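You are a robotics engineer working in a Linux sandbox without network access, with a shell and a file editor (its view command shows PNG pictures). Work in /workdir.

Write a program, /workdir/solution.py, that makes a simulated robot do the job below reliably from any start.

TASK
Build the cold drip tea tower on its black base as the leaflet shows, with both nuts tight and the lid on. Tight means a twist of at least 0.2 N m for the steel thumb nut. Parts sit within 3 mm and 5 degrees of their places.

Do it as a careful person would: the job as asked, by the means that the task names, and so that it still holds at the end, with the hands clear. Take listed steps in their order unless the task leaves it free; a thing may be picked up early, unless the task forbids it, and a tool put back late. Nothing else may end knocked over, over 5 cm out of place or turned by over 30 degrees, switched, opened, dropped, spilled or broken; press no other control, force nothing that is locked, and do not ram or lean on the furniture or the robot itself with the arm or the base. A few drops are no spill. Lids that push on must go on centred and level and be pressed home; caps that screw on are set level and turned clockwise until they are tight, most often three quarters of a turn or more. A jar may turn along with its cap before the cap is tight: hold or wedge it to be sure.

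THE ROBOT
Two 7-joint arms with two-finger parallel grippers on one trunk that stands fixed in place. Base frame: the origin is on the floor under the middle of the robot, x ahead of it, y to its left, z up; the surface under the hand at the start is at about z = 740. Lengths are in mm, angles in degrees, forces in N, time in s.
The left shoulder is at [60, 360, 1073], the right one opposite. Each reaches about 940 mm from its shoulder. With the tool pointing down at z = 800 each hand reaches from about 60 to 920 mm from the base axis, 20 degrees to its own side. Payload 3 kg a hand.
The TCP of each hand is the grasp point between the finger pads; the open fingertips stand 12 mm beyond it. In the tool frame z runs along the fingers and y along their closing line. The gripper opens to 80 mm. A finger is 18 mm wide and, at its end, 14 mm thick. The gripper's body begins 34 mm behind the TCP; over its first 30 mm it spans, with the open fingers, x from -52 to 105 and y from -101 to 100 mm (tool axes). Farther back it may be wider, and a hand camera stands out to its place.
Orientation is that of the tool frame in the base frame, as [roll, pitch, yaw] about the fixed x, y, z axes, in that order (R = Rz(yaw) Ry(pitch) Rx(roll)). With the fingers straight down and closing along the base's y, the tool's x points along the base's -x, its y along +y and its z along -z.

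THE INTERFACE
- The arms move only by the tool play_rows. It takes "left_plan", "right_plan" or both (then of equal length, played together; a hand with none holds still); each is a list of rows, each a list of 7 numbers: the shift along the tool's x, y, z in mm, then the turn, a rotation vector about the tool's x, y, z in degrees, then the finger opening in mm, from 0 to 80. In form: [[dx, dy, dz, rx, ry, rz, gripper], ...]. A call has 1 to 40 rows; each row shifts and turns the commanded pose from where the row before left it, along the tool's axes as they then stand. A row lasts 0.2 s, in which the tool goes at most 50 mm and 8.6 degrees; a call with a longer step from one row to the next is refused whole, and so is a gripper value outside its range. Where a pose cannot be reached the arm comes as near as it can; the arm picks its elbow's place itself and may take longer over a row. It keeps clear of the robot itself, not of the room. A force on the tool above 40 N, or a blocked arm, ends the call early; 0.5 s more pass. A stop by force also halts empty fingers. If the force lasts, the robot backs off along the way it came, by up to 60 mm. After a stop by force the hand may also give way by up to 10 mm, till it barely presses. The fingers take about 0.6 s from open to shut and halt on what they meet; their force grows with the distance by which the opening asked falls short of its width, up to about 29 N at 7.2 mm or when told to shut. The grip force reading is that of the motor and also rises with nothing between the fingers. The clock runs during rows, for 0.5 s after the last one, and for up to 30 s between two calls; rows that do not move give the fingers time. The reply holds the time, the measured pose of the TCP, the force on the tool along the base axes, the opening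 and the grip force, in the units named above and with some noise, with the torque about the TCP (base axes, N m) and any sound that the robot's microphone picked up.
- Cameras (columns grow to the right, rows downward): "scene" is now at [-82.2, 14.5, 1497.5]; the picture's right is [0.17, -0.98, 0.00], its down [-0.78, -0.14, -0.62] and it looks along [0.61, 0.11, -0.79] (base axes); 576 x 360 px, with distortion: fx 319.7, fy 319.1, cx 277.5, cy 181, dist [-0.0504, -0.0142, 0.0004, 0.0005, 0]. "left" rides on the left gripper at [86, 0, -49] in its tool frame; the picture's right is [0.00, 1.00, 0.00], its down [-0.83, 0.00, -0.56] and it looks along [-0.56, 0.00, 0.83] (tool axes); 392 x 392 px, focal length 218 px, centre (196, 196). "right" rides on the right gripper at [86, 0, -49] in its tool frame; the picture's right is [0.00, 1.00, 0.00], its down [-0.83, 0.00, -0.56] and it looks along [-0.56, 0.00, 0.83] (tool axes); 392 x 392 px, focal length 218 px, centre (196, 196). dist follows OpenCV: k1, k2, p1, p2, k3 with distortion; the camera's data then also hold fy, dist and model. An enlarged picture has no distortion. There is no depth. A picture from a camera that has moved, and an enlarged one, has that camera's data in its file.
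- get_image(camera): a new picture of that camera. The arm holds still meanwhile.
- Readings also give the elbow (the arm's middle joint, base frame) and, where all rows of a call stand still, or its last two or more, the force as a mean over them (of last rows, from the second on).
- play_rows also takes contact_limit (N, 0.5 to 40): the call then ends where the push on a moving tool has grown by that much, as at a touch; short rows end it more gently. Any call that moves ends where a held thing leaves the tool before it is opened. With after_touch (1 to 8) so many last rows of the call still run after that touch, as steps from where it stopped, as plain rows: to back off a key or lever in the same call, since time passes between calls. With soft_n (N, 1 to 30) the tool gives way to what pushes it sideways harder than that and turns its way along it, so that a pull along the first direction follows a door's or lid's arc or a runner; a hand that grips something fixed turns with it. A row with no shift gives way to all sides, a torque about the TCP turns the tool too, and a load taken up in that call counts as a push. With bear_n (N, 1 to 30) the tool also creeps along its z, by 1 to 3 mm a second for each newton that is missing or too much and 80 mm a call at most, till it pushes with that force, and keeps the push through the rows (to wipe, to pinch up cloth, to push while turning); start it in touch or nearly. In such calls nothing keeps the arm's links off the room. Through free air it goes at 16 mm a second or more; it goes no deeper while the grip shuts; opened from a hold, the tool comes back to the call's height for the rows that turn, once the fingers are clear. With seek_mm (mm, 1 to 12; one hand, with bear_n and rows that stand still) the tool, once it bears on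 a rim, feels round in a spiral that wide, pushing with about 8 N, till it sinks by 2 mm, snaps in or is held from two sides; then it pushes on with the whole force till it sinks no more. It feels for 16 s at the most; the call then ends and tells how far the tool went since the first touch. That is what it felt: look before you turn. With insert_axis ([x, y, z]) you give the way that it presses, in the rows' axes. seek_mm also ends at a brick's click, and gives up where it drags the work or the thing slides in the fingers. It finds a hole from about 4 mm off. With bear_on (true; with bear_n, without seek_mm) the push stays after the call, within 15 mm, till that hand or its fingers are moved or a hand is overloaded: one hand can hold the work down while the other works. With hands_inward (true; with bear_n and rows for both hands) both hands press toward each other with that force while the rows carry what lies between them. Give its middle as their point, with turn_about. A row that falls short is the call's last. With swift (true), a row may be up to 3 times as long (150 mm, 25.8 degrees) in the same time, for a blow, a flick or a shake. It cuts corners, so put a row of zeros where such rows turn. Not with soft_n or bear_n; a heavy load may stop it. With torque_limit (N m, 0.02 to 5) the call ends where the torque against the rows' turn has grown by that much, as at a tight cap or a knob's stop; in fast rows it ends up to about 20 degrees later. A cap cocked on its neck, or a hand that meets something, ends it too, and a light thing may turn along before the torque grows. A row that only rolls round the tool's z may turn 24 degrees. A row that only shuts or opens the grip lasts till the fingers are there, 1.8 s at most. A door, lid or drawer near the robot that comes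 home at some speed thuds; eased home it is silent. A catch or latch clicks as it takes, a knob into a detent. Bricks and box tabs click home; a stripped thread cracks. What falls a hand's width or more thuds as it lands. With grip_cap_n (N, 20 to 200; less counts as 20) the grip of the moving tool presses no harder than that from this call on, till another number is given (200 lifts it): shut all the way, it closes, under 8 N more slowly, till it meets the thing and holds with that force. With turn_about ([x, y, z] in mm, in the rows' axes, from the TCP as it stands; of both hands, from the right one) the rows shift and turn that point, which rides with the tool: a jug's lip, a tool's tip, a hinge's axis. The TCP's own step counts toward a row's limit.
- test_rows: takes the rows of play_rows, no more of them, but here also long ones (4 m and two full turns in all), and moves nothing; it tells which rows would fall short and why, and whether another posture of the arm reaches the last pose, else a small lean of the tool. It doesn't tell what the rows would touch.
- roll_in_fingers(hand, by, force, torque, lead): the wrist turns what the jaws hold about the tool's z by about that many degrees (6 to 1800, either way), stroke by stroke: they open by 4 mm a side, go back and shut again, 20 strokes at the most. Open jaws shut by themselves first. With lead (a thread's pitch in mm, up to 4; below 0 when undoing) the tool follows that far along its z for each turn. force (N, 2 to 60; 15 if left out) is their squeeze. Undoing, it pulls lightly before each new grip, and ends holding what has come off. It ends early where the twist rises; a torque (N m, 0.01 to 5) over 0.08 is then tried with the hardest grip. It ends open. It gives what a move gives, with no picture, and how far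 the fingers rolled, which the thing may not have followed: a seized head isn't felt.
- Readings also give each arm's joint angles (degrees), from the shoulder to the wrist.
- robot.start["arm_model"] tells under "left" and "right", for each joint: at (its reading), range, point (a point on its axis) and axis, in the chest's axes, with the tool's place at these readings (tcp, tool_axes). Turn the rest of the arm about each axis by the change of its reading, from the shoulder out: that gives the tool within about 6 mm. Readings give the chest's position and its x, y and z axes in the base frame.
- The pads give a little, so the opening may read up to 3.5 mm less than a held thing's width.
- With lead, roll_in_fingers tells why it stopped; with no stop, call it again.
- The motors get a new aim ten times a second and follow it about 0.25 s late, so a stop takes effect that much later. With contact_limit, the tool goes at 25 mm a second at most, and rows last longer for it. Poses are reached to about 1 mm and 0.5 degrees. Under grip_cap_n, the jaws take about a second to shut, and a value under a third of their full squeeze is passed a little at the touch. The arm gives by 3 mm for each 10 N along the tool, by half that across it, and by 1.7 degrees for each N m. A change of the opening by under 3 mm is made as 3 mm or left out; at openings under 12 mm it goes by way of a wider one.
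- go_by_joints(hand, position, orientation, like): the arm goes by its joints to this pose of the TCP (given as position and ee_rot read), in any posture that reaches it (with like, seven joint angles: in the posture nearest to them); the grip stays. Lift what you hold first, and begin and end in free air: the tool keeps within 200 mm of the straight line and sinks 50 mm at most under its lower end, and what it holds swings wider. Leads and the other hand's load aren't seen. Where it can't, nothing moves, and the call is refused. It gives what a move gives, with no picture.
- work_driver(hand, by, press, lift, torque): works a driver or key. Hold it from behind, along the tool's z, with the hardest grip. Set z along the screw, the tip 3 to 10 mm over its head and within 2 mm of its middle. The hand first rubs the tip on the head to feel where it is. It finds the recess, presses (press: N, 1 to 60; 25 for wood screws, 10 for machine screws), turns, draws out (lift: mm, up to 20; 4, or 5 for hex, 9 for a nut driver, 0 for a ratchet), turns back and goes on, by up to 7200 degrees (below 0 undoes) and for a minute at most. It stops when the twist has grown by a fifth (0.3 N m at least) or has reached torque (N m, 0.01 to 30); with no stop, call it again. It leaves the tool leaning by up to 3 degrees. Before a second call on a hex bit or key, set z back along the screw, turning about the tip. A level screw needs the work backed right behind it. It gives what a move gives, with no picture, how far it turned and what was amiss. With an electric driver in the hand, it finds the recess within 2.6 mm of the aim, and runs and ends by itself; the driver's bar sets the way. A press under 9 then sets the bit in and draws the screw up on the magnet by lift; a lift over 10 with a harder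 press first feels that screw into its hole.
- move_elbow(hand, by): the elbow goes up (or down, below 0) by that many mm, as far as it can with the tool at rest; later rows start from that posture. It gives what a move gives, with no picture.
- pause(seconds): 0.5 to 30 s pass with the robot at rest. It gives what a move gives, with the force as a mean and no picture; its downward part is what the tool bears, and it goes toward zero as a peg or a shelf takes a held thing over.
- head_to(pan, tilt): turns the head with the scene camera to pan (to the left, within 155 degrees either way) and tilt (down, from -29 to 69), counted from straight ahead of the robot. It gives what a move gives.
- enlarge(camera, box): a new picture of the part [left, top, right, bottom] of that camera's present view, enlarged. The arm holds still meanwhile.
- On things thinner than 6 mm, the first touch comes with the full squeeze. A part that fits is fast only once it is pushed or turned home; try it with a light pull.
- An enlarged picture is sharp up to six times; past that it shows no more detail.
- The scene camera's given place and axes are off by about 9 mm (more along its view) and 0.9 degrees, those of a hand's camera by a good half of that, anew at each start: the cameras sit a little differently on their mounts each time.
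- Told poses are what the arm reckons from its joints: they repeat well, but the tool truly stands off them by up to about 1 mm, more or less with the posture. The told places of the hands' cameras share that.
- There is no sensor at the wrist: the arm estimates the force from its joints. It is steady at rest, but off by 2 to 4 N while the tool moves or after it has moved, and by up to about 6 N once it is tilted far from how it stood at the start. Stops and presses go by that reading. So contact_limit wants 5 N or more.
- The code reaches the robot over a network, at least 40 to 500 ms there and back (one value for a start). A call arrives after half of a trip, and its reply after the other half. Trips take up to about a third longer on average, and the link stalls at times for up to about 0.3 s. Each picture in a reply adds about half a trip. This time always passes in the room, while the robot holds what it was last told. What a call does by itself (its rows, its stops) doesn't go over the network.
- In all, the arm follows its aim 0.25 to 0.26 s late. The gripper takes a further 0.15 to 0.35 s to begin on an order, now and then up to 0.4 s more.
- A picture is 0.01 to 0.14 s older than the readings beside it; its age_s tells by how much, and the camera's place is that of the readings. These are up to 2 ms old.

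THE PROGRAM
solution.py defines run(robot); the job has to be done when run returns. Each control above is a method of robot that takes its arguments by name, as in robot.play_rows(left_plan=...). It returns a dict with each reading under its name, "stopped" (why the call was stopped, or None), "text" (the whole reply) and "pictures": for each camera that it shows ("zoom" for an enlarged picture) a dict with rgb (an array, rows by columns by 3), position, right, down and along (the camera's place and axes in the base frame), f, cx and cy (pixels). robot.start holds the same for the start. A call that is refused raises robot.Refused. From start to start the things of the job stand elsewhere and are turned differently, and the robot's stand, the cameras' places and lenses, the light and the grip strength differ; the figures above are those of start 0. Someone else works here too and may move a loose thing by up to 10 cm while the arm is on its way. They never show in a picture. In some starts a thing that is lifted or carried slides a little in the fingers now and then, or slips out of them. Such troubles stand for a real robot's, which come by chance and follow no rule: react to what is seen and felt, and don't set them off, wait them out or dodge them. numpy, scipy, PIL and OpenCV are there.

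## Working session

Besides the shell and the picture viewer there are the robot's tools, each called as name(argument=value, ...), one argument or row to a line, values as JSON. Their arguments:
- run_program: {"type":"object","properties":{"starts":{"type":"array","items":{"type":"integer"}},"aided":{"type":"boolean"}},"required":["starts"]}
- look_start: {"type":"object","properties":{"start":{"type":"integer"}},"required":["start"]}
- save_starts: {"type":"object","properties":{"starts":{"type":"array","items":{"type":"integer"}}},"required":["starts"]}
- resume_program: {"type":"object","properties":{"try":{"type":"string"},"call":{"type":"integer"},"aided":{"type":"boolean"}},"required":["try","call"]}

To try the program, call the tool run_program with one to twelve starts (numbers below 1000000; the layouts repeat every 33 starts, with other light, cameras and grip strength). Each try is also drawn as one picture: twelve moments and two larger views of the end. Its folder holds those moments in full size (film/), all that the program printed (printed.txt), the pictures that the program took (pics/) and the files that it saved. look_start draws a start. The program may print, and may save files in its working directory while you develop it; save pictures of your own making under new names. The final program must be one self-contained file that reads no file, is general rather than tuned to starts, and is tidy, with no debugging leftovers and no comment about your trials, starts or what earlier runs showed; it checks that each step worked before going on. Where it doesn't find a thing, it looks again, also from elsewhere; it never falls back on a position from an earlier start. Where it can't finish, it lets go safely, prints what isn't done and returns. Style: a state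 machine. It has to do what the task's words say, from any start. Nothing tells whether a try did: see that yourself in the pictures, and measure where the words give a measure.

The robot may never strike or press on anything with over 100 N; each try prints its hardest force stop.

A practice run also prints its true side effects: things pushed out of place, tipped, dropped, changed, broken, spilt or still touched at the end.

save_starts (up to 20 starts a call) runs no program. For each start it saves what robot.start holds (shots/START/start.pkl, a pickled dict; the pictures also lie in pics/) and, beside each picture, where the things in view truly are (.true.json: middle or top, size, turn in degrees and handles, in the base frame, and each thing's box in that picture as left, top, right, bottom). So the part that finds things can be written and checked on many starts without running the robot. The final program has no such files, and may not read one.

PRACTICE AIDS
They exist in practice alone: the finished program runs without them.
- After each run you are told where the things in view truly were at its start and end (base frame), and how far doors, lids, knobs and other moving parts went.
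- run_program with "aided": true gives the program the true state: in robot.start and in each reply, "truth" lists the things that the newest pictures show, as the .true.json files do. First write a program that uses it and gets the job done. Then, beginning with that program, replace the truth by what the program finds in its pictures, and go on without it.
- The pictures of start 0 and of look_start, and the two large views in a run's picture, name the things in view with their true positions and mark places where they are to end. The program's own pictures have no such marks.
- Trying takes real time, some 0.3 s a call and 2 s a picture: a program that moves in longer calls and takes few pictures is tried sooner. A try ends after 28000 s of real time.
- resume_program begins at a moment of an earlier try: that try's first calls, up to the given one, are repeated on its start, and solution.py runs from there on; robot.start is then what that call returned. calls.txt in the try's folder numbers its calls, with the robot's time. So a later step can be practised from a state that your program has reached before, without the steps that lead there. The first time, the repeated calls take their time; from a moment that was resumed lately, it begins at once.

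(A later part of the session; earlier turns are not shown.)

```bash
cd /workdir && cat src/b_shapes.py; cat build.py
```

```text
# ---------------------------------------------------------------------------------------------
# Shapes: what the things look like and how much room they take
# ---------------------------------------------------------------------------------------------

def circle(x, radius, z, spacing):
    """Points and tangents of a level circle around (x, 0, z)."""
    count = max(12, int(2 * np.pi * radius / spacing))
    angle = (np.arange(count) + 0.5) * 2 * np.pi / count
    radial = np.stack([np.cos(angle), np.sin(angle), 0 * angle], 1)
    return radial * radius + [x, 0, z], np.cross(UP, radial)


def segment(start, end, spacing):
    start, end = np.array(start, float), np.array(end, float)
    count = max(2, int(length(end - start) / spacing))
    share = (np.arange(count)[:, None] + 0.5) / count
    return start + share * (end - start), np.tile(unit(end - start), (count, 1))


def disc(outer, z, inner=0.0, x=0.0):
    points = grid(span(outer, 1.5), span(outer, 1.5), [z])
    radius = length(points[:, :2])
    return points[(radius >= inner) & (radius <= outer)] + [x, 0, 0]


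def oblong(half_x, half_y, z, rim=None, hole=0.0):
    points = grid(span(half_x, 2.0), span(half_y, 2.0), [z])
    keep = length(points[:, :2]) >= hole
    if rim:
        keep &= (abs(points[:, 0]) > half_x - rim) | (abs(points[:, 1]) > half_y - rim)
    return points[keep]


class Shape:
    """Upright cylinders and boxes, the edges that they show, and patches of colour."""

    def __init__(self, symmetry=None, spacing=2.0, colour=None, leans=(0,), steady=0):
        self.symmetry = symmetry    # the turn about z that leaves it alike; None if it is round
        self.spacing = spacing      # of the points along its edges
        self.colour = colour        # what gives it away however it lies
        self.leans = leans          # those in which it can rest on the table
        self.steady = steady        # tipped by this much, it falls back safely
        self.edges, self.walls, self.cylinders, self.boxes, self.patches = [], [], [], [], []

    def rim(self, radius, z, x=0.0):
        self.edges.append(circle(x, radius, z, self.spacing))
        return self

    def polygon(self, corners):
        for start, end in zip(corners, np.roll(corners, 1, axis=0)):
            self.edges.append(segment(start, end, self.spacing))
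        return self

    def turned(self, profile, x=0.0, rounded=0.0):
        """Adds a body of revolution, as (radius, z) from the foot up; a rounded foot shows higher."""
        for radius, z in profile:
            self.rim(radius, max(z, rounded), x)
        for (r0, z0), (r1, z1) in zip(profile, profile[1:]):
            if z1 > z0:
                self.walls.append((x, r0, z0, r1, z1))
                steps = int(abs(r1 - r0) / 2.5) + 1
                radii, levels = np.linspace(r0, r1, steps + 1), np.linspace(z0, z1, steps + 1)
                self.cylinders += [(x, min(radii[i:i + 2]), levels[i], levels[i + 1]) for i in range(steps)]
        return self

    def cylinder(self, radius, low, high):
        self.cylinders.append((0.0, radius, low, high))
        return self

    def prism(self, radius, sides, low, high):
        angle = (np.arange(sides) + 0.5) * 2 * np.pi / sides
        for z in (low, high):
            self.polygon(np.stack([radius * np.cos(angle), radius * np.sin(angle), 0 * angle + z], 1))
        flats = radius * np.cos(np.pi / sides)
        self.walls.append((0.0, (radius + flats) / 2, low, (radius + flats) / 2, high))
        return self.cylinder(flats, low, high)

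    def box(self, low, high, edges=False):
        self.boxes.append((np.minimum(low, high).astype(float), np.maximum(low, high).astype(float)))
        if edges:
            for z in (low[2], high[2]):
                self.polygon([(low[0], low[1], z), (high[0], low[1], z), (high[0], high[1], z),
                              (low[0], high[1], z)])
        return self

    def patch(self, colour, points, weight):
        """Says that these points have a colour or, with a weight below 0, that they lack it."""
        self.patches.append((colour, points, weight))
        return self

    def resting(self, angle):
        """Its pose when it leans by the angle, with its middle over the origin and its underside at 0."""
        pose = frame(pitch=angle)
        underside = min((z * pose[2, 2] - radius * abs(pose[2, 0]) for _, radius, *ends in self.cylinders
                         for z in ends), default=0.0)
        return shifted(pose, [-pose[0, 2] * self.middle[2], 0, -underside])

    def aligned(self, pose, other):
        """The pose that looks like the given one and whose y axis is nearest to another's."""
        angle = bearing(pose[:3, :3].T @ other[:3, 1]) - 90
        return pose @ frame(yaw=angle - wrapped(angle, self.symmetry) if self.symmetry else angle)

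    def hides(self, eye, points, margin=-0.1):
        """Which of the points lie behind the shape as seen from the eye."""
        ray = eye - points
        ray[abs(ray) < 1e-6] = 1e-6
        hidden = np.zeros(len(points), bool)
        for low, high in self.boxes:
            a, b = (low - margin - points) / ray, (high + margin - points) / ray
            hidden |= np.maximum(np.minimum(a, b).max(1), 0) < np.minimum(np.maximum(a, b).min(1), 1)
        for x, radius, low, high in self.cylinders:
            a, b = (low - margin - points[:, 2]) / ray[:, 2], (high + margin - points[:, 2]) / ray[:, 2]
            first, last = np.maximum(np.minimum(a, b), 0), np.minimum(np.maximum(a, b), 1)
            offset = points[:, :2] - [x, 0]
            nearest = np.clip(-(offset * ray[:, :2]).sum(1) / (ray[:, :2] ** 2).sum(1), first, last)
            hidden |= (first < last) & (length(offset + nearest[:, None] * ray[:, :2]) < radius + margin)
        return hidden

    def outline(self, eye):
        """Points and tangents of the edges and flanks that the eye sees."""
        curves = list(self.edges)
        for x, r0, z0, r1, z1 in self.walls:
            offset = eye[:2] - [x, 0]
            cosine = (r0 + (r1 - r0) * (eye[2] - z0) / (z1 - z0)) / max(length(offset), 1e-6)
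            if abs(cosine) < 1 and z1 - z0 > 3:
                for angle in np.radians(bearing(offset)) + np.array([1, -1]) * np.arccos(cosine):
                    c, s = np.cos(angle), np.sin(angle)
                    curves.append(segment((x + r0 * c, r0 * s, z0), (x + r1 * c, r1 * s, z1), self.spacing))
        points, tangents = (np.vstack(part) for part in zip(*curves))
        seen = ~self.hides(eye, points)
        return points[seen], tangents[seen]

    def distance(self, points):
        """How far the points are from the shape; below 0 inside it."""
        best = np.full(points.shape[:-1], np.inf)
        for low, high in self.boxes:
            gap = np.maximum(low - points, points - high)
            best = np.minimum(best, length(np.maximum(gap, 0)) + np.minimum(gap.max(-1), 0))
        for x, radius, low, high in self.cylinders:
            side = np.hypot(points[..., 0] - x, points[..., 1]) - radius
            end = np.maximum(low - points[..., 2], points[..., 2] - high)
            best = np.minimum(best, np.hypot(np.maximum(side, 0), np.maximum(end, 0))
                              + np.minimum(np.maximum(side, end), 0))
        return best

    def hulls(self):
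        """The corner points of each solid."""
        return ([grid(*zip(low, high)) for low, high in self.boxes]
                + [np.vstack([circle(x, radius, z, 12.0)[0] for z in (low, high)])
                   for x, radius, low, high in self.cylinders])

    def corners(self):
        return np.vstack(self.hulls)

    def middle(self):
        return UP * self.corners[:, 2].max() / 2

    def radius(self):
        return length(self.corners - self.middle).max()

    def spins(self):
        """Turns about its own axis that leave it alike."""
        return np.array([frame(yaw=yaw) for yaw in range(0, 360, self.symmetry or 6)])

    def cloud(self):
        """Small spheres (x, y, z, radius) that stand for the shape as an obstacle."""
        spheres = []
        for low, high in self.boxes:
            axes = [np.linspace(a, b, int((b - a) / 22) + 2) for a, b in zip(low, high)]
            spheres.append(grid(axes[0], axes[1], [high[2]], [0]))
        for x, radius, low, high in self.cylinders:
            if radius < 10:
                spheres.append(grid([x], [0], np.arange(high - radius / 2, low - radius, -radius), [radius]))
            else:
                for z in np.arange(high, low, -20):
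                    rim = circle(x, radius, z, 10.0)[0]
                    spheres.append(np.column_stack([rim, np.zeros(len(rim))]))
        return np.vstack(spheres)


POST_X = 64.0
PLATE_TOP, RING_TOP, LOWER_SHOULDER, UPPER_SHOULDER, POST_TOP = 24.0, 31.5, 104.0, 196.0, 224.0
SHELF_THICKNESS = 14.0
SPIGOT, GREEN_FLOOR, GREEN_HEIGHT, BLUE_HEIGHT = 22.0, 27.0, 76.3, 92.4
LID_PLUG = 8.0


def base_shape(plate_edges):
    shape = Shape(180, 2.5).box((-90, -60, 0), (90, 60, PLATE_TOP), plate_edges)
    shape.rim(34, RING_TOP).rim(29, RING_TOP)
    for x in (-POST_X, POST_X):
        shape.turned([(9, PLATE_TOP), (9, LOWER_SHOULDER), (7, LOWER_SHOULDER), (7, UPPER_SHOULDER),
                      (4, UPPER_SHOULDER), (4, POST_TOP - 1.5), (3, POST_TOP)], x)
    around = oblong(112, 82, 12, rim=10)
    return (shape.patch("black", oblong(84, 54, PLATE_TOP, hole=38), 0.6)
            .patch("brass", disc(33, RING_TOP, 30), 0.4).patch("black", around, -0.5))


def shelf_shape(colour, middle_hole, post_hole):
    top = SHELF_THICKNESS
    shape = Shape(180, 2.5, colour).box((-82, -29, 0), (82, 29, top), edges=True).rim(middle_hole, top)
    shape.rim(post_hole, top, -POST_X).rim(post_hole, top, POST_X)
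    return (shape.patch(colour, oblong(79, 26, top, hole=middle_hole + 3), 1.0)
            .patch(colour, disc(middle_hole - 6, top), -0.25)
            .patch(colour, oblong(98, 45, top, rim=8), -0.7))


def glass_shape(colour, radius, spigot_radius, shoulder, height):
    on_spigot = np.degrees(np.arctan2(SPIGOT, radius - spigot_radius))
    shape = Shape(colour=colour, leans=(0, on_spigot, 90, 180), steady=6)
    shape.turned([(spigot_radius, 0), (spigot_radius, shoulder), (radius, shoulder), (radius, height)],
                 rounded=0.8)
    return (shape.rim(radius - 3, height).patch(colour, disc(radius - 2, shoulder + 6), 0.5)
            .patch(colour, disc(radius - 2, height - 6), 0.5).patch("table", disc(8, SPIGOT / 2), -0.5)
            .patch(colour, disc(radius + 26, 50, radius + 16), -0.4))


def flask_shape():
    shape = Shape(colour="amber", leans=(0, 90, 180), steady=12)
    shape.turned([(27.9, 0), (27.9, 46), (18, 60.4), (18, 66)], rounded=1.0).rim(15, 66)
    return (shape.patch("amber", disc(26, 2), 0.4).patch("amber", disc(26, 44), 0.4)
            .patch("amber", disc(17, 66), 0.2).patch("amber", disc(54, 30, 44), -0.5))


def sieve_shape():
    shape = Shape(spacing=1.5, colour="edge", leans=(0, 106), steady=20)
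    shape.turned([(21.9, 0), (22, 4), (3, 4), (3, 39.4), (7, 39.4), (7, 55.5), (5, 57.6)])
    return (shape.patch("steel", disc(21, 4), 0.8).patch("steel", disc(5, 58), 0.2)
            .patch("table", disc(36, 4, 27), 0.5))


def nut_shape():
    shape = Shape(30, 1.0, "edge", leans=(0, 47, 90, 180), steady=16)
    shape.turned([(8, 0), (8, 5)]).prism(13, 12, 5, 16).rim(4.3, 0).rim(4.3, 16)
    return (shape.patch("steel", disc(12, 16, 6), 0.7).patch("hole", disc(3, 16), 0.4)
            .patch("table", disc(28, 10, 20), 0.4))


def lid_shape():
    shape = Shape(spacing=1.5, colour="walnut", leans=(0, 137), steady=56)
    shape.turned([(25, 0), (25, LID_PLUG), (29.4, LID_PLUG), (29.4, 12)])
    shape.turned([(9, 14.4), (9, 29.5), (7, 32.5)]).cylinder(15, 12, 13.5)
    return (shape.patch("walnut", disc(27, 12), 1.0).patch("walnut", disc(46, 12, 36), -1.0)
            .patch("table", disc(46, 12, 36), 0.3))


def leaflet_shape():
    """A board that leans back from its front edge, and the stand behind it."""
    def front(z):
        return -96 + z * 150 / 265

    def across(z, xs):
        return grid(xs, front(z) + span(6, 3.0), [z])

    shape = Shape(360, 12.0).polygon([(-210, -96, 0), (210, -96, 0), (210, 54, 265), (-210, 54, 265)])
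    shape.box((-214, -100, -1), (214, 96, -0.5))
    for z in np.arange(1, 13) * 265 / 12:
        shape.box((-210, front(z), z - 22), (210, front(z) + (60 if z < 200 else 3), z))
    for z in (20, 95, 170, 245):
        shape.patch("paper", across(z, span(204, 3.0)), 0.25).patch("table", across(z, span(204, 3.0)), -0.25)
        shape.patch("paper", across(z, np.r_[-240:-222:3, 222:240:3]), -0.1)
    return (shape.patch("table", across(0, span(204, 3.0)) - [0, 20, 0], 0.3)
            .patch("paper", across(295, span(204, 3.0)), -0.3))


ROUGH_BASE = base_shape(plate_edges=True)
SHAPES = {
    "base": base_shape(plate_edges=False),
    "leaflet": leaflet_shape(),
    "flask": flask_shape(),
    "dark shelf": shelf_shape("walnut", 19, 8),
    "green glass": glass_shape("green", 25.95, 17.9, 22.9, GREEN_HEIGHT),
    "sieve": sieve_shape(),
    "pale shelf": shelf_shape("pale", 16, 4.75),
    "first nut": nut_shape(),
    "second nut": nut_shape(),
    "blue glass": glass_shape("blue", 28.9, 15, 23.5, BLUE_HEIGHT),
    "lid": lid_shape(),
}

HOUSING = Shape().box((-20, -103, -112), (20, 103, -34))
PALM = (Shape().box((-20, -103, -112), (20, 103, -34)).cylinder(32, -112, -90).cylinder(45, -170, -112)
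        .box((-52, -17, -110), (-28, 17, -46))      # the box opposite the camera
        .box((73, -14, -88), (110, 14, -50))        # the camera
        .box((25, -6, -100), (80, 6, -74))          # its bracket
        .box((-28, -92, -160), (28, 92, -112)))     # the handle on the wrist, on either side


@functools.lru_cache(maxsize=None)
def finger_shape(opening):
    shape = Shape()
    for side in (-1, 1):
        for half_x, inner, outer, back, front in ((9, 0, 14.5, -6, 12), (10, 6, 21, -15, -6),
                                                  (10.5, 11, 27, -34, -15)):
            shape.box((-half_x, side * (opening / 2 + inner), back),
                      (half_x, side * (opening / 2 + outer), front))
    return shape


Body = namedtuple("Body", "shape pose")


def outline_of(body, eye, others):
    """Points and tangents of the body's edges that the others do not hide from the eye."""
    points, tangents = body.shape.outline(apply(inverse(body.pose), eye))
    points, tangents = apply(body.pose, points), tangents @ body.pose[:3, :3].T
    for other in others:
        back = inverse(other.pose)
        seen = ~other.shape.hides(apply(back, eye), apply(back, points), 0.0)
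        points, tangents = points[seen], tangents[seen]
    return points, tangents


class Tower(Shape):
    """The base and the parts in it, to be measured as one."""

    def __init__(self, bodies):
        super().__init__(180)
        self.bodies = [Body(shape, inverse(bodies[0].pose) @ pose) for shape, pose in bodies]
        self.patches = SHAPES["base"].patches

    def outline(self, eye):
        curves = [outline_of(body, eye, [other for other in self.bodies if other is not body])
                  for body in self.bodies]
        return tuple(np.vstack(part) for part in zip(*curves))


def corners_of(*bodies):
    return np.vstack([apply(body.pose, body.shape.corners) for body in bodies])


def overlap(body, others):
    """How deep the body's edges reach into the others."""
    points = apply(body.pose, np.vstack([points for points, _ in body.shape.edges]))
    return -min((other.shape.distance(apply(inverse(other.pose), points)).min() for other in others), default=0)


def lowest(poses, corners):
    """For each pose, the height of the lowest of the corners that ride on it."""
    return (poses[..., 2, :3] @ corners.T).min(-1) + poses[..., 2, 3]


def cloud_of(bodies):
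    clouds = [np.column_stack([apply(body.pose, body.shape.cloud[:, :3]), body.shape.cloud[:, 3]])
              for body in bodies]
    return np.vstack(clouds + [np.zeros((0, 4))])


"""python3 build.py [final] [quiet] [stop=state:part] [resume=runs/NNN_startS/sXXXX_state.pkl] [exp=file]"""
import sys,glob,pickle,re
opt=dict((a.split('=',1)+[1])[:2] for a in sys.argv[1:])
src='\n\n'.join(open(f).read().strip('\n')+'\n' for f in sorted(glob.glob('/workdir/src/*.py')))
if 'final' not in opt:
    res=None
    if 'resume' in opt:
        d=pickle.load(open(opt['resume'],'rb')); n=int(re.search(r'start(\d+)',opt['resume']).group(1))
        s=pickle.load(open(f'/workdir/shots/{n%33}/start.pkl','rb')); s.pop('pictures'); d['start']=s; res=pickle.dumps(d)
    src+=f"\nVERBOSE={'quiet' not in opt}\nSTOP_AT={tuple(opt['stop'].replace('+',' ').split(':')) if 'stop' in opt else None}\nRESUME={res!r}\n"
    src+=f"DROP={opt['drop'].split(',') if 'drop' in opt else []}\nDROP_TILT={opt.get('tilt',20)}\n"
    src+=open('/workdir/dev/hooks.py').read()
    if 'exp' in opt: src+=open(opt['exp']).read()
open('/workdir/solution.py','w').write(src); compile(src,'solution.py','exec'); print(len(src.split('\n')),'lines')
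```

```bash
cd /workdir && cat dev/hooks.py dev/dry.py dev/mc.py dev/ev.sh dev/ov.py dev/t11.py; ls runs | tail -30
```

```text
# ============================ development hooks (not part of the final program) ================
import pickle as _pickle, time as _time, traceback as _tb, os as _os
from PIL import Image as _Image
np.set_printoptions(precision=2, suppress=True, linewidth=220)
_NAMES={'tea tower base':'base','amber tea flask':'flask','green leaf glass':'green glass','blue water glass':'blue glass','dark lower shelf':'dark shelf','pale upper shelf':'pale shelf','leaf sieve':'sieve','wooden tower lid':'lid','steel thumb nut':'nut','tea tower leaflet':'leaflet'}
class _D: last_print=None; state=''; t=0; calls=0; pics=0; builder=None; log=[]; truth=[]; n=0; last=None
_LOG=open('log.txt','w'); _print=print
def _p(*a): _print(f'[{_D.t:6.1f} c{_D.calls}]',*a,file=_LOG,flush=True)
def print(*a):
    _p('PRINT',*a)
    if a!=_D.last_print: _print(*a)
    _D.last_print=a
class _Robot:
    def __init__(s,r): s._r=r; s.start=r.start; s.Refused=r.Refused
    def __getattr__(s,k):
        f=getattr(s._r,k)
        def g(**kw):
            try: res=f(**kw)
            except s._r.Refused as e:
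                _p('REFUSED',k,e,{a:np.round(b,1) for a,b in kw.items() if a in('position','orientation','like')}); raise
            _D.calls+=1; _D.t=res.get('t',_D.t)
            if k in('get_image','enlarge'):
                _D.pics+=1
                if 'truth' in res: _D.truth=res['truth']
                return res
            _D.last=res
            side=kw.get('hand') or ('left' if 'left_plan' in kw else 'right')
            extra=[l for l in res['text'].split('\n') if l and not l.startswith(('stopped','t:','left_','right_','chest','head','left joints','right joints','truth'))]
            if k!='head_to' and (VERBOSE or extra or res['stopped']):
                rows=kw.get(side+'_plan')
                _p('   ',k if not rows else f'rows{len(rows)}',side[0],res[side+'_position'],res[side+'_ee_rot'],'F',res[side+'_wrist_force'],'M',res[side+'_moment'],'w',res[side+'_gripper_width'],'j',[int(round(j)) for j in res[side+'_joint angles']],(res['stopped'] or '').replace('the force on the tool changed by as much as was asked','TOUCH').split('; the commanded')[0],[e for e in extra if e not in _D.log] or '')
                _D.log=[e for e in extra if 'so far' in e]
            return res
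        return g
def _pose(p): return f'{p[:3,3]} yaw {bearing(p[:3,0]):.2f} lean {lean(p):.2f}'
def _overlay(view,bodies,others,tag):
    im=cv2.resize(view.rgb,None,fx=2,fy=2,interpolation=cv2.INTER_CUBIC).copy()
    for b in bodies:
        pts,_=view.outline(b,others)
        for u,v in view.project(pts)*2: cv2.circle(im,(int(u*8-4),int(v*8-4)),6,(255,0,255),-1,cv2.LINE_AA,3)
    _D.n+=1; _Image.fromarray(im).save(f'o{_D.n:03d}_{tag.replace(" ","_")}.jpg',quality=85)
def _name(shape): return next((n for n,s in SHAPES.items() if s is shape),'base' if isinstance(shape,Tower) else '?')
def _pack(v): return dict(rgb=v.rgb,told=v.told,focal=v.focal,centre=v.centre,nominal=v.nominal,mount=v.camera.mount,tints=list(v.camera.tints),tool=getattr(v,'tool',None),width=getattr(v,'width',80))
def _dump(kind,**kw):
    for k in ('views',):
        kw[k]=[_pack(v) for v in kw[k]]
    kw['places']=dict(_D.builder.scene.places); kw['built']=list(_D.builder.scene.built); kw['truth']=_D.truth
    _pickle.dump(kw,open(f'd{_D.n:03d}_{kind}.pkl','wb'))
def _true(name,pose):
    c=[t for t in _D.truth if _NAMES.get(t['name']) and _NAMES[t['name']] in name]
    if not c: return ''
    mid=apply(pose,[0,0,SHAPES[name].corners[:,2].max()/2])
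    t=min(c,key=lambda t:length(np.array(t['centre'])-mid))
    return f"| truth-est {np.array(t['centre'])-mid} yaw {t['yaw']} tilt {t.get('tilt')}"
def _wrap(owner,name,after):
    f=getattr(owner,name) if not isinstance(owner,dict) else owner[name]
    def g(*a,**k):
        r=f(*a,**k); after(r,*a,**k); return r
    if isinstance(owner,dict): owner[name]=g
    else: setattr(owner,name,g)
_G=globals()
def _a_look(r,arm,*a,**k): r.width=arm.width
_wrap(Arm,'look',_a_look)
def _a_held(r,view,load):
    n=_name(load.shape); d=r.pose@inverse(load.pose)
    _p('  held',n,f'q {r.quality:.2f} foot {r.pose[:3,3]} moved {r.pose[:3,3]-load.pose[:3,3]} turn {rotation_vector(d[:3,:3])}',_true(n,view.tool@r.pose))
    _overlay(view,[Body(load.shape,view.tool@r.pose)],[],'held_'+n); _dump('held',views=[view],name=n,prior=load.pose,fit=tuple(r))
_wrap(_G,'measure_held',_a_held)
_accept=Scene.accept
def _acc(s,name,views,fits,held=()):
    old=s.places.get(name); shape,others=s.target(name); before=dict(s.places)
    r=_accept(s,name,views,fits,held)
    if not fits: _p('  accept',name,'no fits'); return r
    best=max(fits,key=lambda f:f.quality); pose=s.places[name] if r and name not in s.built else best.pose
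    caller=__import__('sys')._getframe(1).f_code.co_name
    if caller!='confirm' or name==(_D.builder.steps[0].part if _D.builder.steps else '') or name=='base' or not r or apart(old,pose)[0]>2:
        _p('  accept',caller,name,r,'q',np.array(sorted([f.quality for f in fits])[::-1][:4]),f'col {colour_match(views,Body(shape,best.pose),[*others,*held]):.2f}',_pose(pose),'moved',pose[:3,3]-old[:3,3] if old is not None else '',_true(name,pose))
        v=(clearest(views,Body(shape,pose),others,1) or views)[0]
        _overlay(v,[Body(shape,pose)],[*others,*held],caller+'_'+name)
        if len(views)==1: _dump('measure',views=views,name=name,prior=old,fit=tuple(best),before=before,held=[(_name(o.shape),o.pose) for o in held])
    return r
Scene.accept=_acc
_adjust=Scene.adjust
def _adj(s,name,views,held):
    old=s.places[name]; r=_adjust(s,name,views,held); new=s.places[name]
    _p('  adjust',name,r,_pose(new),'moved',new[:3,3]-old[:3,3],_true(name,new)); _overlay(views[0],[s.body(name)],s.bodies(name)+held,'adjust_'+name)
    return r
Scene.adjust=_adj
def _a_table(r,s,views):
    _D.n+=1; _dump('survey',views=views)
    if 'leaflet' in s.places: _p('  leaflet',_pose(s.places['leaflet']),_true('leaflet',s.places['leaflet']))
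_wrap(Scene,'find_table',_a_table)
def _a_cal(r,camera,sightings,base): _p('  calibrate',len(sightings),_pose(r[0]),f'miss {r[1]:.2f}',camera.mount[:3,3],rotation_vector(camera.mount[:3,:3]))
_wrap(_G,'calibrate',_a_cal)
def _a_sight(r,view,*a):
    if r[0].quality<0.75: _p('  sight_base q',round(r[0].quality,2)); _overlay(view,[Body(SHAPES['base'],r[0].pose)],[],'sight')
_wrap(_G,'sight_base',_a_sight)
def _a_choose(r,pl,step):
    pick=r[0]; j,ease=pick.arm.chain.solve(pick.pose[None]); gaps=pick.arm.chain.gaps(j,pl.cloud(pick.arm,step.part),pick.grip.opening)
    _p('  choose',step.part,pick.arm.side,'direct' if r[1] else 'RELAY',f'w {pick.grip.width:.0f} tilt {180-lean(pick.pose):.0f} gap {gaps[0]:.0f} ease {ease[0]:.0f}',pick.pose[:3,3],f'part lean {lean(pl.scene.places[step.part]):.0f}')
_wrap(Planner,'choose',_a_choose)
def _where(b):
    if not b.arm.load or b.step.support not in b.scene.places: return ''
    rel=inverse(b.scene.seat(b.step))@b.arm.held.pose
    return f"foot {b.foot_height():.1f} (entry {b.step.entry} seat {b.step.seat}) off {rel[:2,3]} lean {lean(rel):.1f} yaw {wrapped(bearing(rel[:3,0]),180):.1f}"
def _a_steer(r,arm,goal,point=(0,0,0),*a,**k): _p('  steer err',apply(goal,point)-apply(arm.pose,point),rotation_vector(goal[:3,:3]@arm.pose[:3,:3].T))
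_wrap(Arm,'steer',_a_steer)
def _a_lower(r,arm,*a,**k): _p('  lower','TOUCH' if r else 'free',_where(_D.builder) if _D.state in('align','insert','settle') else '')
_wrap(Arm,'lower',_a_lower)
def _a_feel(r,arm): _p('  FEEL_IN',_where(_D.builder),arm.stopped)
_wrap(Arm,'feel_in',_a_feel)
def _a_intower(r,s,step,views):
    if r:
        p=s.places[step.part]; _p('  in tower',step.part,'off place',p[:3,3]-s.place(step),f'lean {lean(p):.1f}')
_wrap(Scene,'find_in_tower',_a_intower)
def _a_route(r,arm,goal,cloud,floor): _p('  route',arm.side,len(r),'top',round(max(p[2,3] for p,_ in r)))
if VERBOSE: _wrap(Arm,'route',_a_route)
_rng=np.random.default_rng()
if DROP and DROP[0].startswith('rand'): DROP=list(_rng.choice(['flask','dark','green','sieve','pale','first','second','blue','lid'],int(DROP[0][4:]),replace=False,p=np.array([3,1,3,3,1,2,2,3,3])/21))
def _drop(b):
    "practice: lets the part slip, as the robot's own troubles do"
    arm=b.arm; key=b.step.part.split()[0]
    if key in DROP and arm.load:
        DROP.remove(key); tilt=_rng.uniform(-DROP_TILT,DROP_TILT)
        arm.glide(shifted(arm.aim@frame(pitch=tilt),_rng.uniform(0,60)*UP),30)
        print('INJECTED DROP',key,f'tilt {tilt:.0f}')
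        w=arm.opening; row=lambda o:[0,0,0,0,0,0,o]
        b.robot.play_rows(**{arm.side+'_plan':[row(min(80,w+30))]*3}); b.robot.play_rows(**{arm.side+'_plan':[row(w)]*3})
def _a_lift(r,b):
    if r in(State.CARRY,State.SET_DOWN): _drop(b)
_wrap(Builder,'lift',_a_lift)
def _state(name):
    f=getattr(Builder,name)
    def g(b):
        _D.state=name; _p('STATE',name,b.steps[0].part if b.steps else '',f'cpu {_time.process_time():.0f} pics {_D.pics}')
        if name in('carry','insert','tighten','choose','release','recover','survey','grasp','set_down','check'): _save(b,name)
        if (name,b.steps[0].part if b.steps else '')==STOP_AT: raise SystemExit
        return f(b)
    setattr(Builder,name,g)
def _save(b,state):
    d=dict(state=state,places=b.scene.places,built=b.scene.built,table=b.scene.table,steps=[tuple(s) for s in b.steps],direct=b.direct,tight=b.tight,count=dict(b.count),disturbed=b.scene.disturbed,arm=b.arm and b.arm.side,
      pick=b.pick and (tuple(b.pick.grip),b.pick.pose,b.pick.lift),
      arms=[dict(aim=a.aim,opening=a.opening,load=a.load and (_name(a.load.shape),a.load.pose),mount=a.camera.mount,offsets=a.camera.offsets,tints=a.camera.tints) for a in b.arms])
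    _pickle.dump(d,open(f's{_D.calls:04d}_{state}.pkl','wb'))
def _restore(b,d):
    b.scene.places,b.scene.built,b.scene.table=d['places'],d['built'],d['table']
    b.steps=[s for s in STEPS if s.part in [t[0] for t in d['steps']]]; b.direct,b.tight,b.count,b.scene.disturbed=d['direct'],d['tight'],Counter(d['count']),d['disturbed']
    for a,e in zip(b.arms,d['arms']):
        a.aim,a.opening=e['aim'],e['opening']; a.load=e['load'] and Body(SHAPES[e['load'][0]],e['load'][1])
        a.camera.mount,a.camera.offsets,a.camera.tints=e['mount'],e['offsets'],e['tints']
        if a.side==d['arm']: b.arm=a
    if d['pick']: b.pick=Pick(b.arm,Grip(*d['pick'][0]),d['pick'][1],d['pick'][2],0)
    return State(d['state'])
for _s in State:
    if _s is not State.DONE: _state(_s.value)
def run(robot):
    r=_Robot(robot)
    if RESUME:
        d=_pickle.loads(RESUME); st=dict(d['start']); st.update({k:v for k,v in robot.start.items() if k!='arm_model'})
        if 'left_position' not in robot.start: st.update(r.pause(seconds=0.5))
        r.start=st
    b=_D.builder=Builder(r)
    try:
        if RESUME:
            first=_restore(b,d); b.park=lambda: first
        if 'experiment' in _G: experiment(b)
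        else: b.run()
    except SystemExit: pass
    except Exception: _tb.print_exc(file=__import__('sys').stdout)
    _p('END',f'cpu {_time.process_time():.0f} pics {_D.pics}'); _print(f'calls {_D.calls} pics {_D.pics} t {_D.t:.0f} cpu {_time.process_time():.0f}')
"""dry.py all | fallen N [part] : kinematic dry run, vision replaced by the truth"""
exec(open('/workdir/dev/lib.py').read())
import io,contextlib
class Refused(Exception): pass
class Fake:
    Refused=Refused
    def __init__(s,start):
        s.start=start; s.r={k:v for k,v in start.items() if k not in('pictures',)}; s.calls=0; s.notes=[]; s.swings=0
        s.pose={a:frame(start[a+'_position'],*start[a+'_ee_rot'][::-1]) for a in('left','right')}
    def reply(s,side,joints,stopped=None):
        p=s.pose[side]; s.calls+=1
        s.r[side+'_position']=p[:3,3].copy(); s.r[side+'_ee_rot']=Rotation.from_matrix(p[:3,:3]).as_euler('xyz',degrees=True)
        s.r[side+'_joint angles']=joints; s.r['stopped']=stopped
        return dict(s.r)
    def arm(s,side): return s.b.arms[side=='right']
    def play_rows(s,left_plan=None,right_plan=None,**k):
        side='left' if left_plan else 'right'; rows=left_plan or right_plan; arm=s.arm(side); ps=[]
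        for r in rows:
            if length(np.array(r[:3]))>50 or length(np.array(r[3:6]))>8.6: raise Refused(str(r))
            s.pose[side]=s.pose[side]@motion(np.array(r[:6])); ps.append(s.pose[side])
        j,e=arm.chain.solve(np.array(ps))
        if e.min()<-3: s.notes.append(f'{s.state}:{s.b.steps[0].part} ease {e.min():.0f}')
        w=rows[-1][6]; pk=s.b.pick
        if pk and pk.arm is arm and (arm.load or s.state=='grasp') : w=max(w,pk.grip.width-1.5)
        s.r[side+'_gripper_width']=w
        if s.b.steps and 'base' in s.b.scene.places:
            st=s.b.step; g=arm.chain.gaps(j[::3],s.b.planner.cloud_at_seat(arm,st) if st.rim and st.support in s.b.scene.places else s.b.planner.cloud(arm,st.part),w).min()
            if g<1.5: s.notes.append(f'{s.state}:{st.part} gap {g:.1f}')
        return s.reply(side,j[-1])
    def go_by_joints(s,hand,position,orientation,like):
        s.pose[hand]=frame(position,*orientation[::-1]); s.swings+=1; return s.reply(hand,np.array(like))
    def roll_in_fingers(s,hand,**k):
        s.r[hand+'_gripper_width']=37; return s.reply(hand,s.r[hand+'_joint angles'],'torque asked for')
Arm.look=lambda *a,**k:None
for n in('locate','confirm','adjust','find_in_tower'): setattr(Scene,n,lambda *a,**k:True)
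Scene.find_in_tower=lambda s,st,v:st.part in s.places
Scene.review=lambda *a:[]; Scene.inspect=lambda *a:None
Builder.measure_load=lambda b,v:b.arm.held
def _cal(b):
    for arm in b.arms:
        vs=b.planner.views_of_base(arm)
        if len(vs)<5: b.robot.notes.append(f'{arm.side} {len(vs)} views')
        for p in vs: b.travel(arm,p)
    return State.SURVEY
def _survey(b):
    if len(b.scene.places)>1: return State.FINISH
    for x,y,z,yaw,tilt in VIEWPOINTS:
        for arm in b.arms[::-1]: b.travel(arm,tool_pose((x,y*arm.outwards,z),-yaw*arm.outwards,tilt))
        b.scene.places=dict(b.T)
    return State.CHOOSE
def _base(b): b.scene.places['base']=b.T['base']; return State.CALIBRATE
Builder.calibrate=_cal; Builder.survey=_survey; Builder.find_base=_base
for st in State:
    if st is not State.DONE:
        def w(name):
            f=getattr(Builder,name)
            def g(b):
                b.robot.state=name; r=f(b)
                if name=='approach': b.robot.picks.append(f"{b.step.part.replace(' glass','').replace(' shelf','')[:6]}:{b.arm.side[0]}{'' if b.direct else '*'}{b.pick.grip.width:.0f}/{180-lean(b.pick.pose):.0f}/L{lean(b.scene.places[b.step.part]):.0f}")
                return r
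            setattr(Builder,name,g)
        w(st.value)
RouteGap=[]
_route=Arm.route
def make(i):
    s,T=shot(i); r=Fake(s); b=r.b=Builder(r); b.T=T; r.picks=[]
    b.scene.table=cv2.convexHull(np.float32([[200,-400],[1100,-400],[1100,440],[200,440]]))
    return r,b,T
def go(r,b,tag):
    t=time.time(); o=io.StringIO()
    with contextlib.redirect_stdout(o): b.run()
    print(tag,f'{time.time()-t:.0f}s c{r.calls} sw{r.swings}',' '.join(p for p in r.picks if '*' in p or 'pale' in p or sys.argv[1]!='all'),sorted(set(r.notes)) or '',o.getvalue().replace('The tower is built.','').replace('\n',' | ')[:260],flush=True)
if sys.argv[1]=='all':
    for i in (range(33) if len(sys.argv)<3 else eval(sys.argv[2])):
        r,b,T=make(i); go(r,b,i)
elif sys.argv[1]=='fallen':
    for seed in eval(sys.argv[2]):
        rng=np.random.default_rng(seed); i=seed%33; r,b,T=make(i)
        k=rng.choice([0,2,3,5,7,8]) if len(sys.argv)<4 else [s.part for s in STEPS].index(sys.argv[3]); st=STEPS[k]; sh=SHAPES[st.part]
        b.scene.places=dict(T)
        for s in STEPS[:k]: b.scene.places[s.part]=b.scene.seat(s); b.scene.built.append(s.part)
        b.steps=[st]
        while True:
            ang=rng.choice(sh.leans[1:]); p=frame(T[st.part][:3,3]+[*rng.normal(size=2)*30,0],rng.uniform(0,360))@sh.resting(ang)
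            if min(o.shape.distance(apply(inverse(o.pose),apply(p,sh.corners))).min() for o in b.scene.bodies(st.part))>3: break
        b.scene.places[st.part]=p
        def park(b=b):
            for a in b.arms: b.robot.go_by_joints(a.side,a.home[:3,3],[180,0,180],a.chain.solve(a.home[None])[0][0]); a.read(dict(b.robot.r)); a.aim=a.pose
            return State.CHOOSE
        b.park=park
        go(r,b,f'{seed} r{min(length((p[:3,3]-a.chain.shoulder)[:2]) for a in b.arms):.0f}')
"""mc.py "range(..)" [part]: can the planner get at a fallen part?"""
exec(open('/workdir/dev/lib.py').read())
class R: pass
def case(seed,part=None):
    rng=np.random.default_rng(seed); s,T=shot(seed%33); r=R(); r.start=s
    arms=[Arm(r,'left'),Arm(r,'right')]; sc=Scene(); sc.places=dict(T); pl=Planner(sc,arms)
    sc.table=cv2.convexHull(np.float32([[213,-300],[1100,-300],[1100,500],[213,500]]))
    k=rng.integers(9) if part is None else [s.part for s in STEPS].index(part); st=STEPS[k]; sh=SHAPES[st.part]
    for s in STEPS[:k]: sc.places[s.part]=sc.seat(s); sc.built.append(s.part)
    while True:
        ang=rng.choice(sh.leans[1:] or [0]); a=T[st.part][:3,3]; b=T['base'][:3,3]
        at=a+(b-a)*rng.uniform(0,1)*(rng.random()<0.5)+[*rng.normal(size=2)*55,0]
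        p=frame(at,rng.uniform(0,360))@sh.resting(ang)
        pts=apply(p,np.vstack([sh.corners,sh.cloud[:,:3]]))
        if at[0]>225 and min(o.shape.distance(apply(inverse(o.pose),pts)).min() for o in sc.bodies(st.part))>0 and SHAPES['leaflet'].distance(apply(inverse(T['leaflet']),at))>5: break
    sc.places[st.part]=p; sc.disturbed=True
    return pl,st,ang,min(length((at-a.chain.shoulder)[:2]) for a in arms)
if __name__=='__main__':
  for seed in eval(sys.argv[1]):
    pl,st,ang,rad=case(seed,*sys.argv[2:]); t=time.time()
    try:
        res=pl.choose(st); pick=res[-2]; out=f'ok {res[0].part if len(res)>2 and res[0] is not st else ""} {"direct" if res[-1] else ""} w{pick.grip.width:.0f} tilt {180-lean(pick.pose):.0f}'
    except Trouble as e:
        out='FAIL '+str(e)[:30]; sc=pl.scene; keep=dict(sc.places); who=[]
        for n in [n for n in keep if n not in sc.built and n!=st.part and n!='base' and (n=='leaflet' or apart(keep[n],keep[st.part])[0]<230)]+['']:
            sc.places={k:v for k,v in keep.items() if k!=n} if n else {k:v for k,v in keep.items() if k in sc.built or k in('base','leaflet',st.part)}
            if pl.picks(st,keep[st.part],list(itertools.product(pl.arms,grips_for(st.part,keep[st.part]),[0.0]))): who.append(n or 'ALL-LOOSE')
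        sc.places=keep; out+=f' free without {who}'
        from PIL import Image; Image.fromarray(topview(keep,[sc.body(st.part)],str(seed))).save(f'/workdir/v/mc_{seed}.png')
    print(seed,st.part,f'lean {ang:.0f} r{rad:.0f} {time.time()-t:.0f}s',out,flush=True)
#!/bin/bash
# ev.sh run_dir [from-pattern] [n]: events only
awk -v p="${2:-STATE}" '$0~p{f=1} f' $1/log.txt | grep -v '  rows[0-9]\|  go_by\|route\|steer err\|lower free $\|calibrate\|STATE \(grasp\|lift\|align\|settle\|release\|insert\|approach\|check\)\|confirm base True\|  leaflet' | sed -e 's/ cpu [0-9]* pics [0-9]*//' -e 's/  */ /g' | cut -c1-${W:-190} | head -${3:-60}
"""ov.py run pattern a b [cols size]: sheet of overlays [a:b]"""
exec(open('/workdir/dev/lib.py').read())
from PIL import Image
fs=sorted(f for p in sys.argv[2].split(',') for f in glob.glob(sys.argv[1]+'/o*'+p+'*.jpg'))
fs=fs[int(sys.argv[3]):int(sys.argv[4]) if sys.argv[4]!='-' else None]; print([os.path.basename(f) for f in fs])
sheet([np.array(Image.open(f)) for f in fs],'/workdir/v/a.png',*[int(a) for a in sys.argv[5:7]] or (3,420))
exec(open('/workdir/dev/lib.py').read())
for r in sorted(glob.glob(sys.argv[1])):
    fs=sorted(glob.glob(r+'/d*_measure.pkl'))
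    if not fs: continue
    d=pickle.load(open(fs[-1],'rb'))
    T={}
    for t in d['truth']:
        n=NAMES.get(t['name'])
        if n in T: n='second nut'
        if n: T[n]=t
    if 'base' not in T: continue
    B=frame([*T['base']['centre'][:2],740],T['base']['yaw'])
    print(r,' | '.join(f"{n[:7]} {apply(inverse(B),t['centre'])[0]:.1f},{apply(inverse(B),t['centre'])[1]:.1f},{t['centre'][2]:.0f}" for n,t in T.items() if n not in('base','leaflet') and length(apply(inverse(B),t['centre'])[:2])<70))
006_start0
007_start1
008_start0
009_start16
010_start0
010_start16
010_start3
011_start0
011_start1
011_start10
011_start11
011_start12
011_start2
011_start4
011_start5
011_start6
011_start7
011_start8
011_start9
012_start2
013_start2
014_start33
014_start34
015_start34
016_start35
016_start36
016_start37
016_start38
016_start39
016_start40
```

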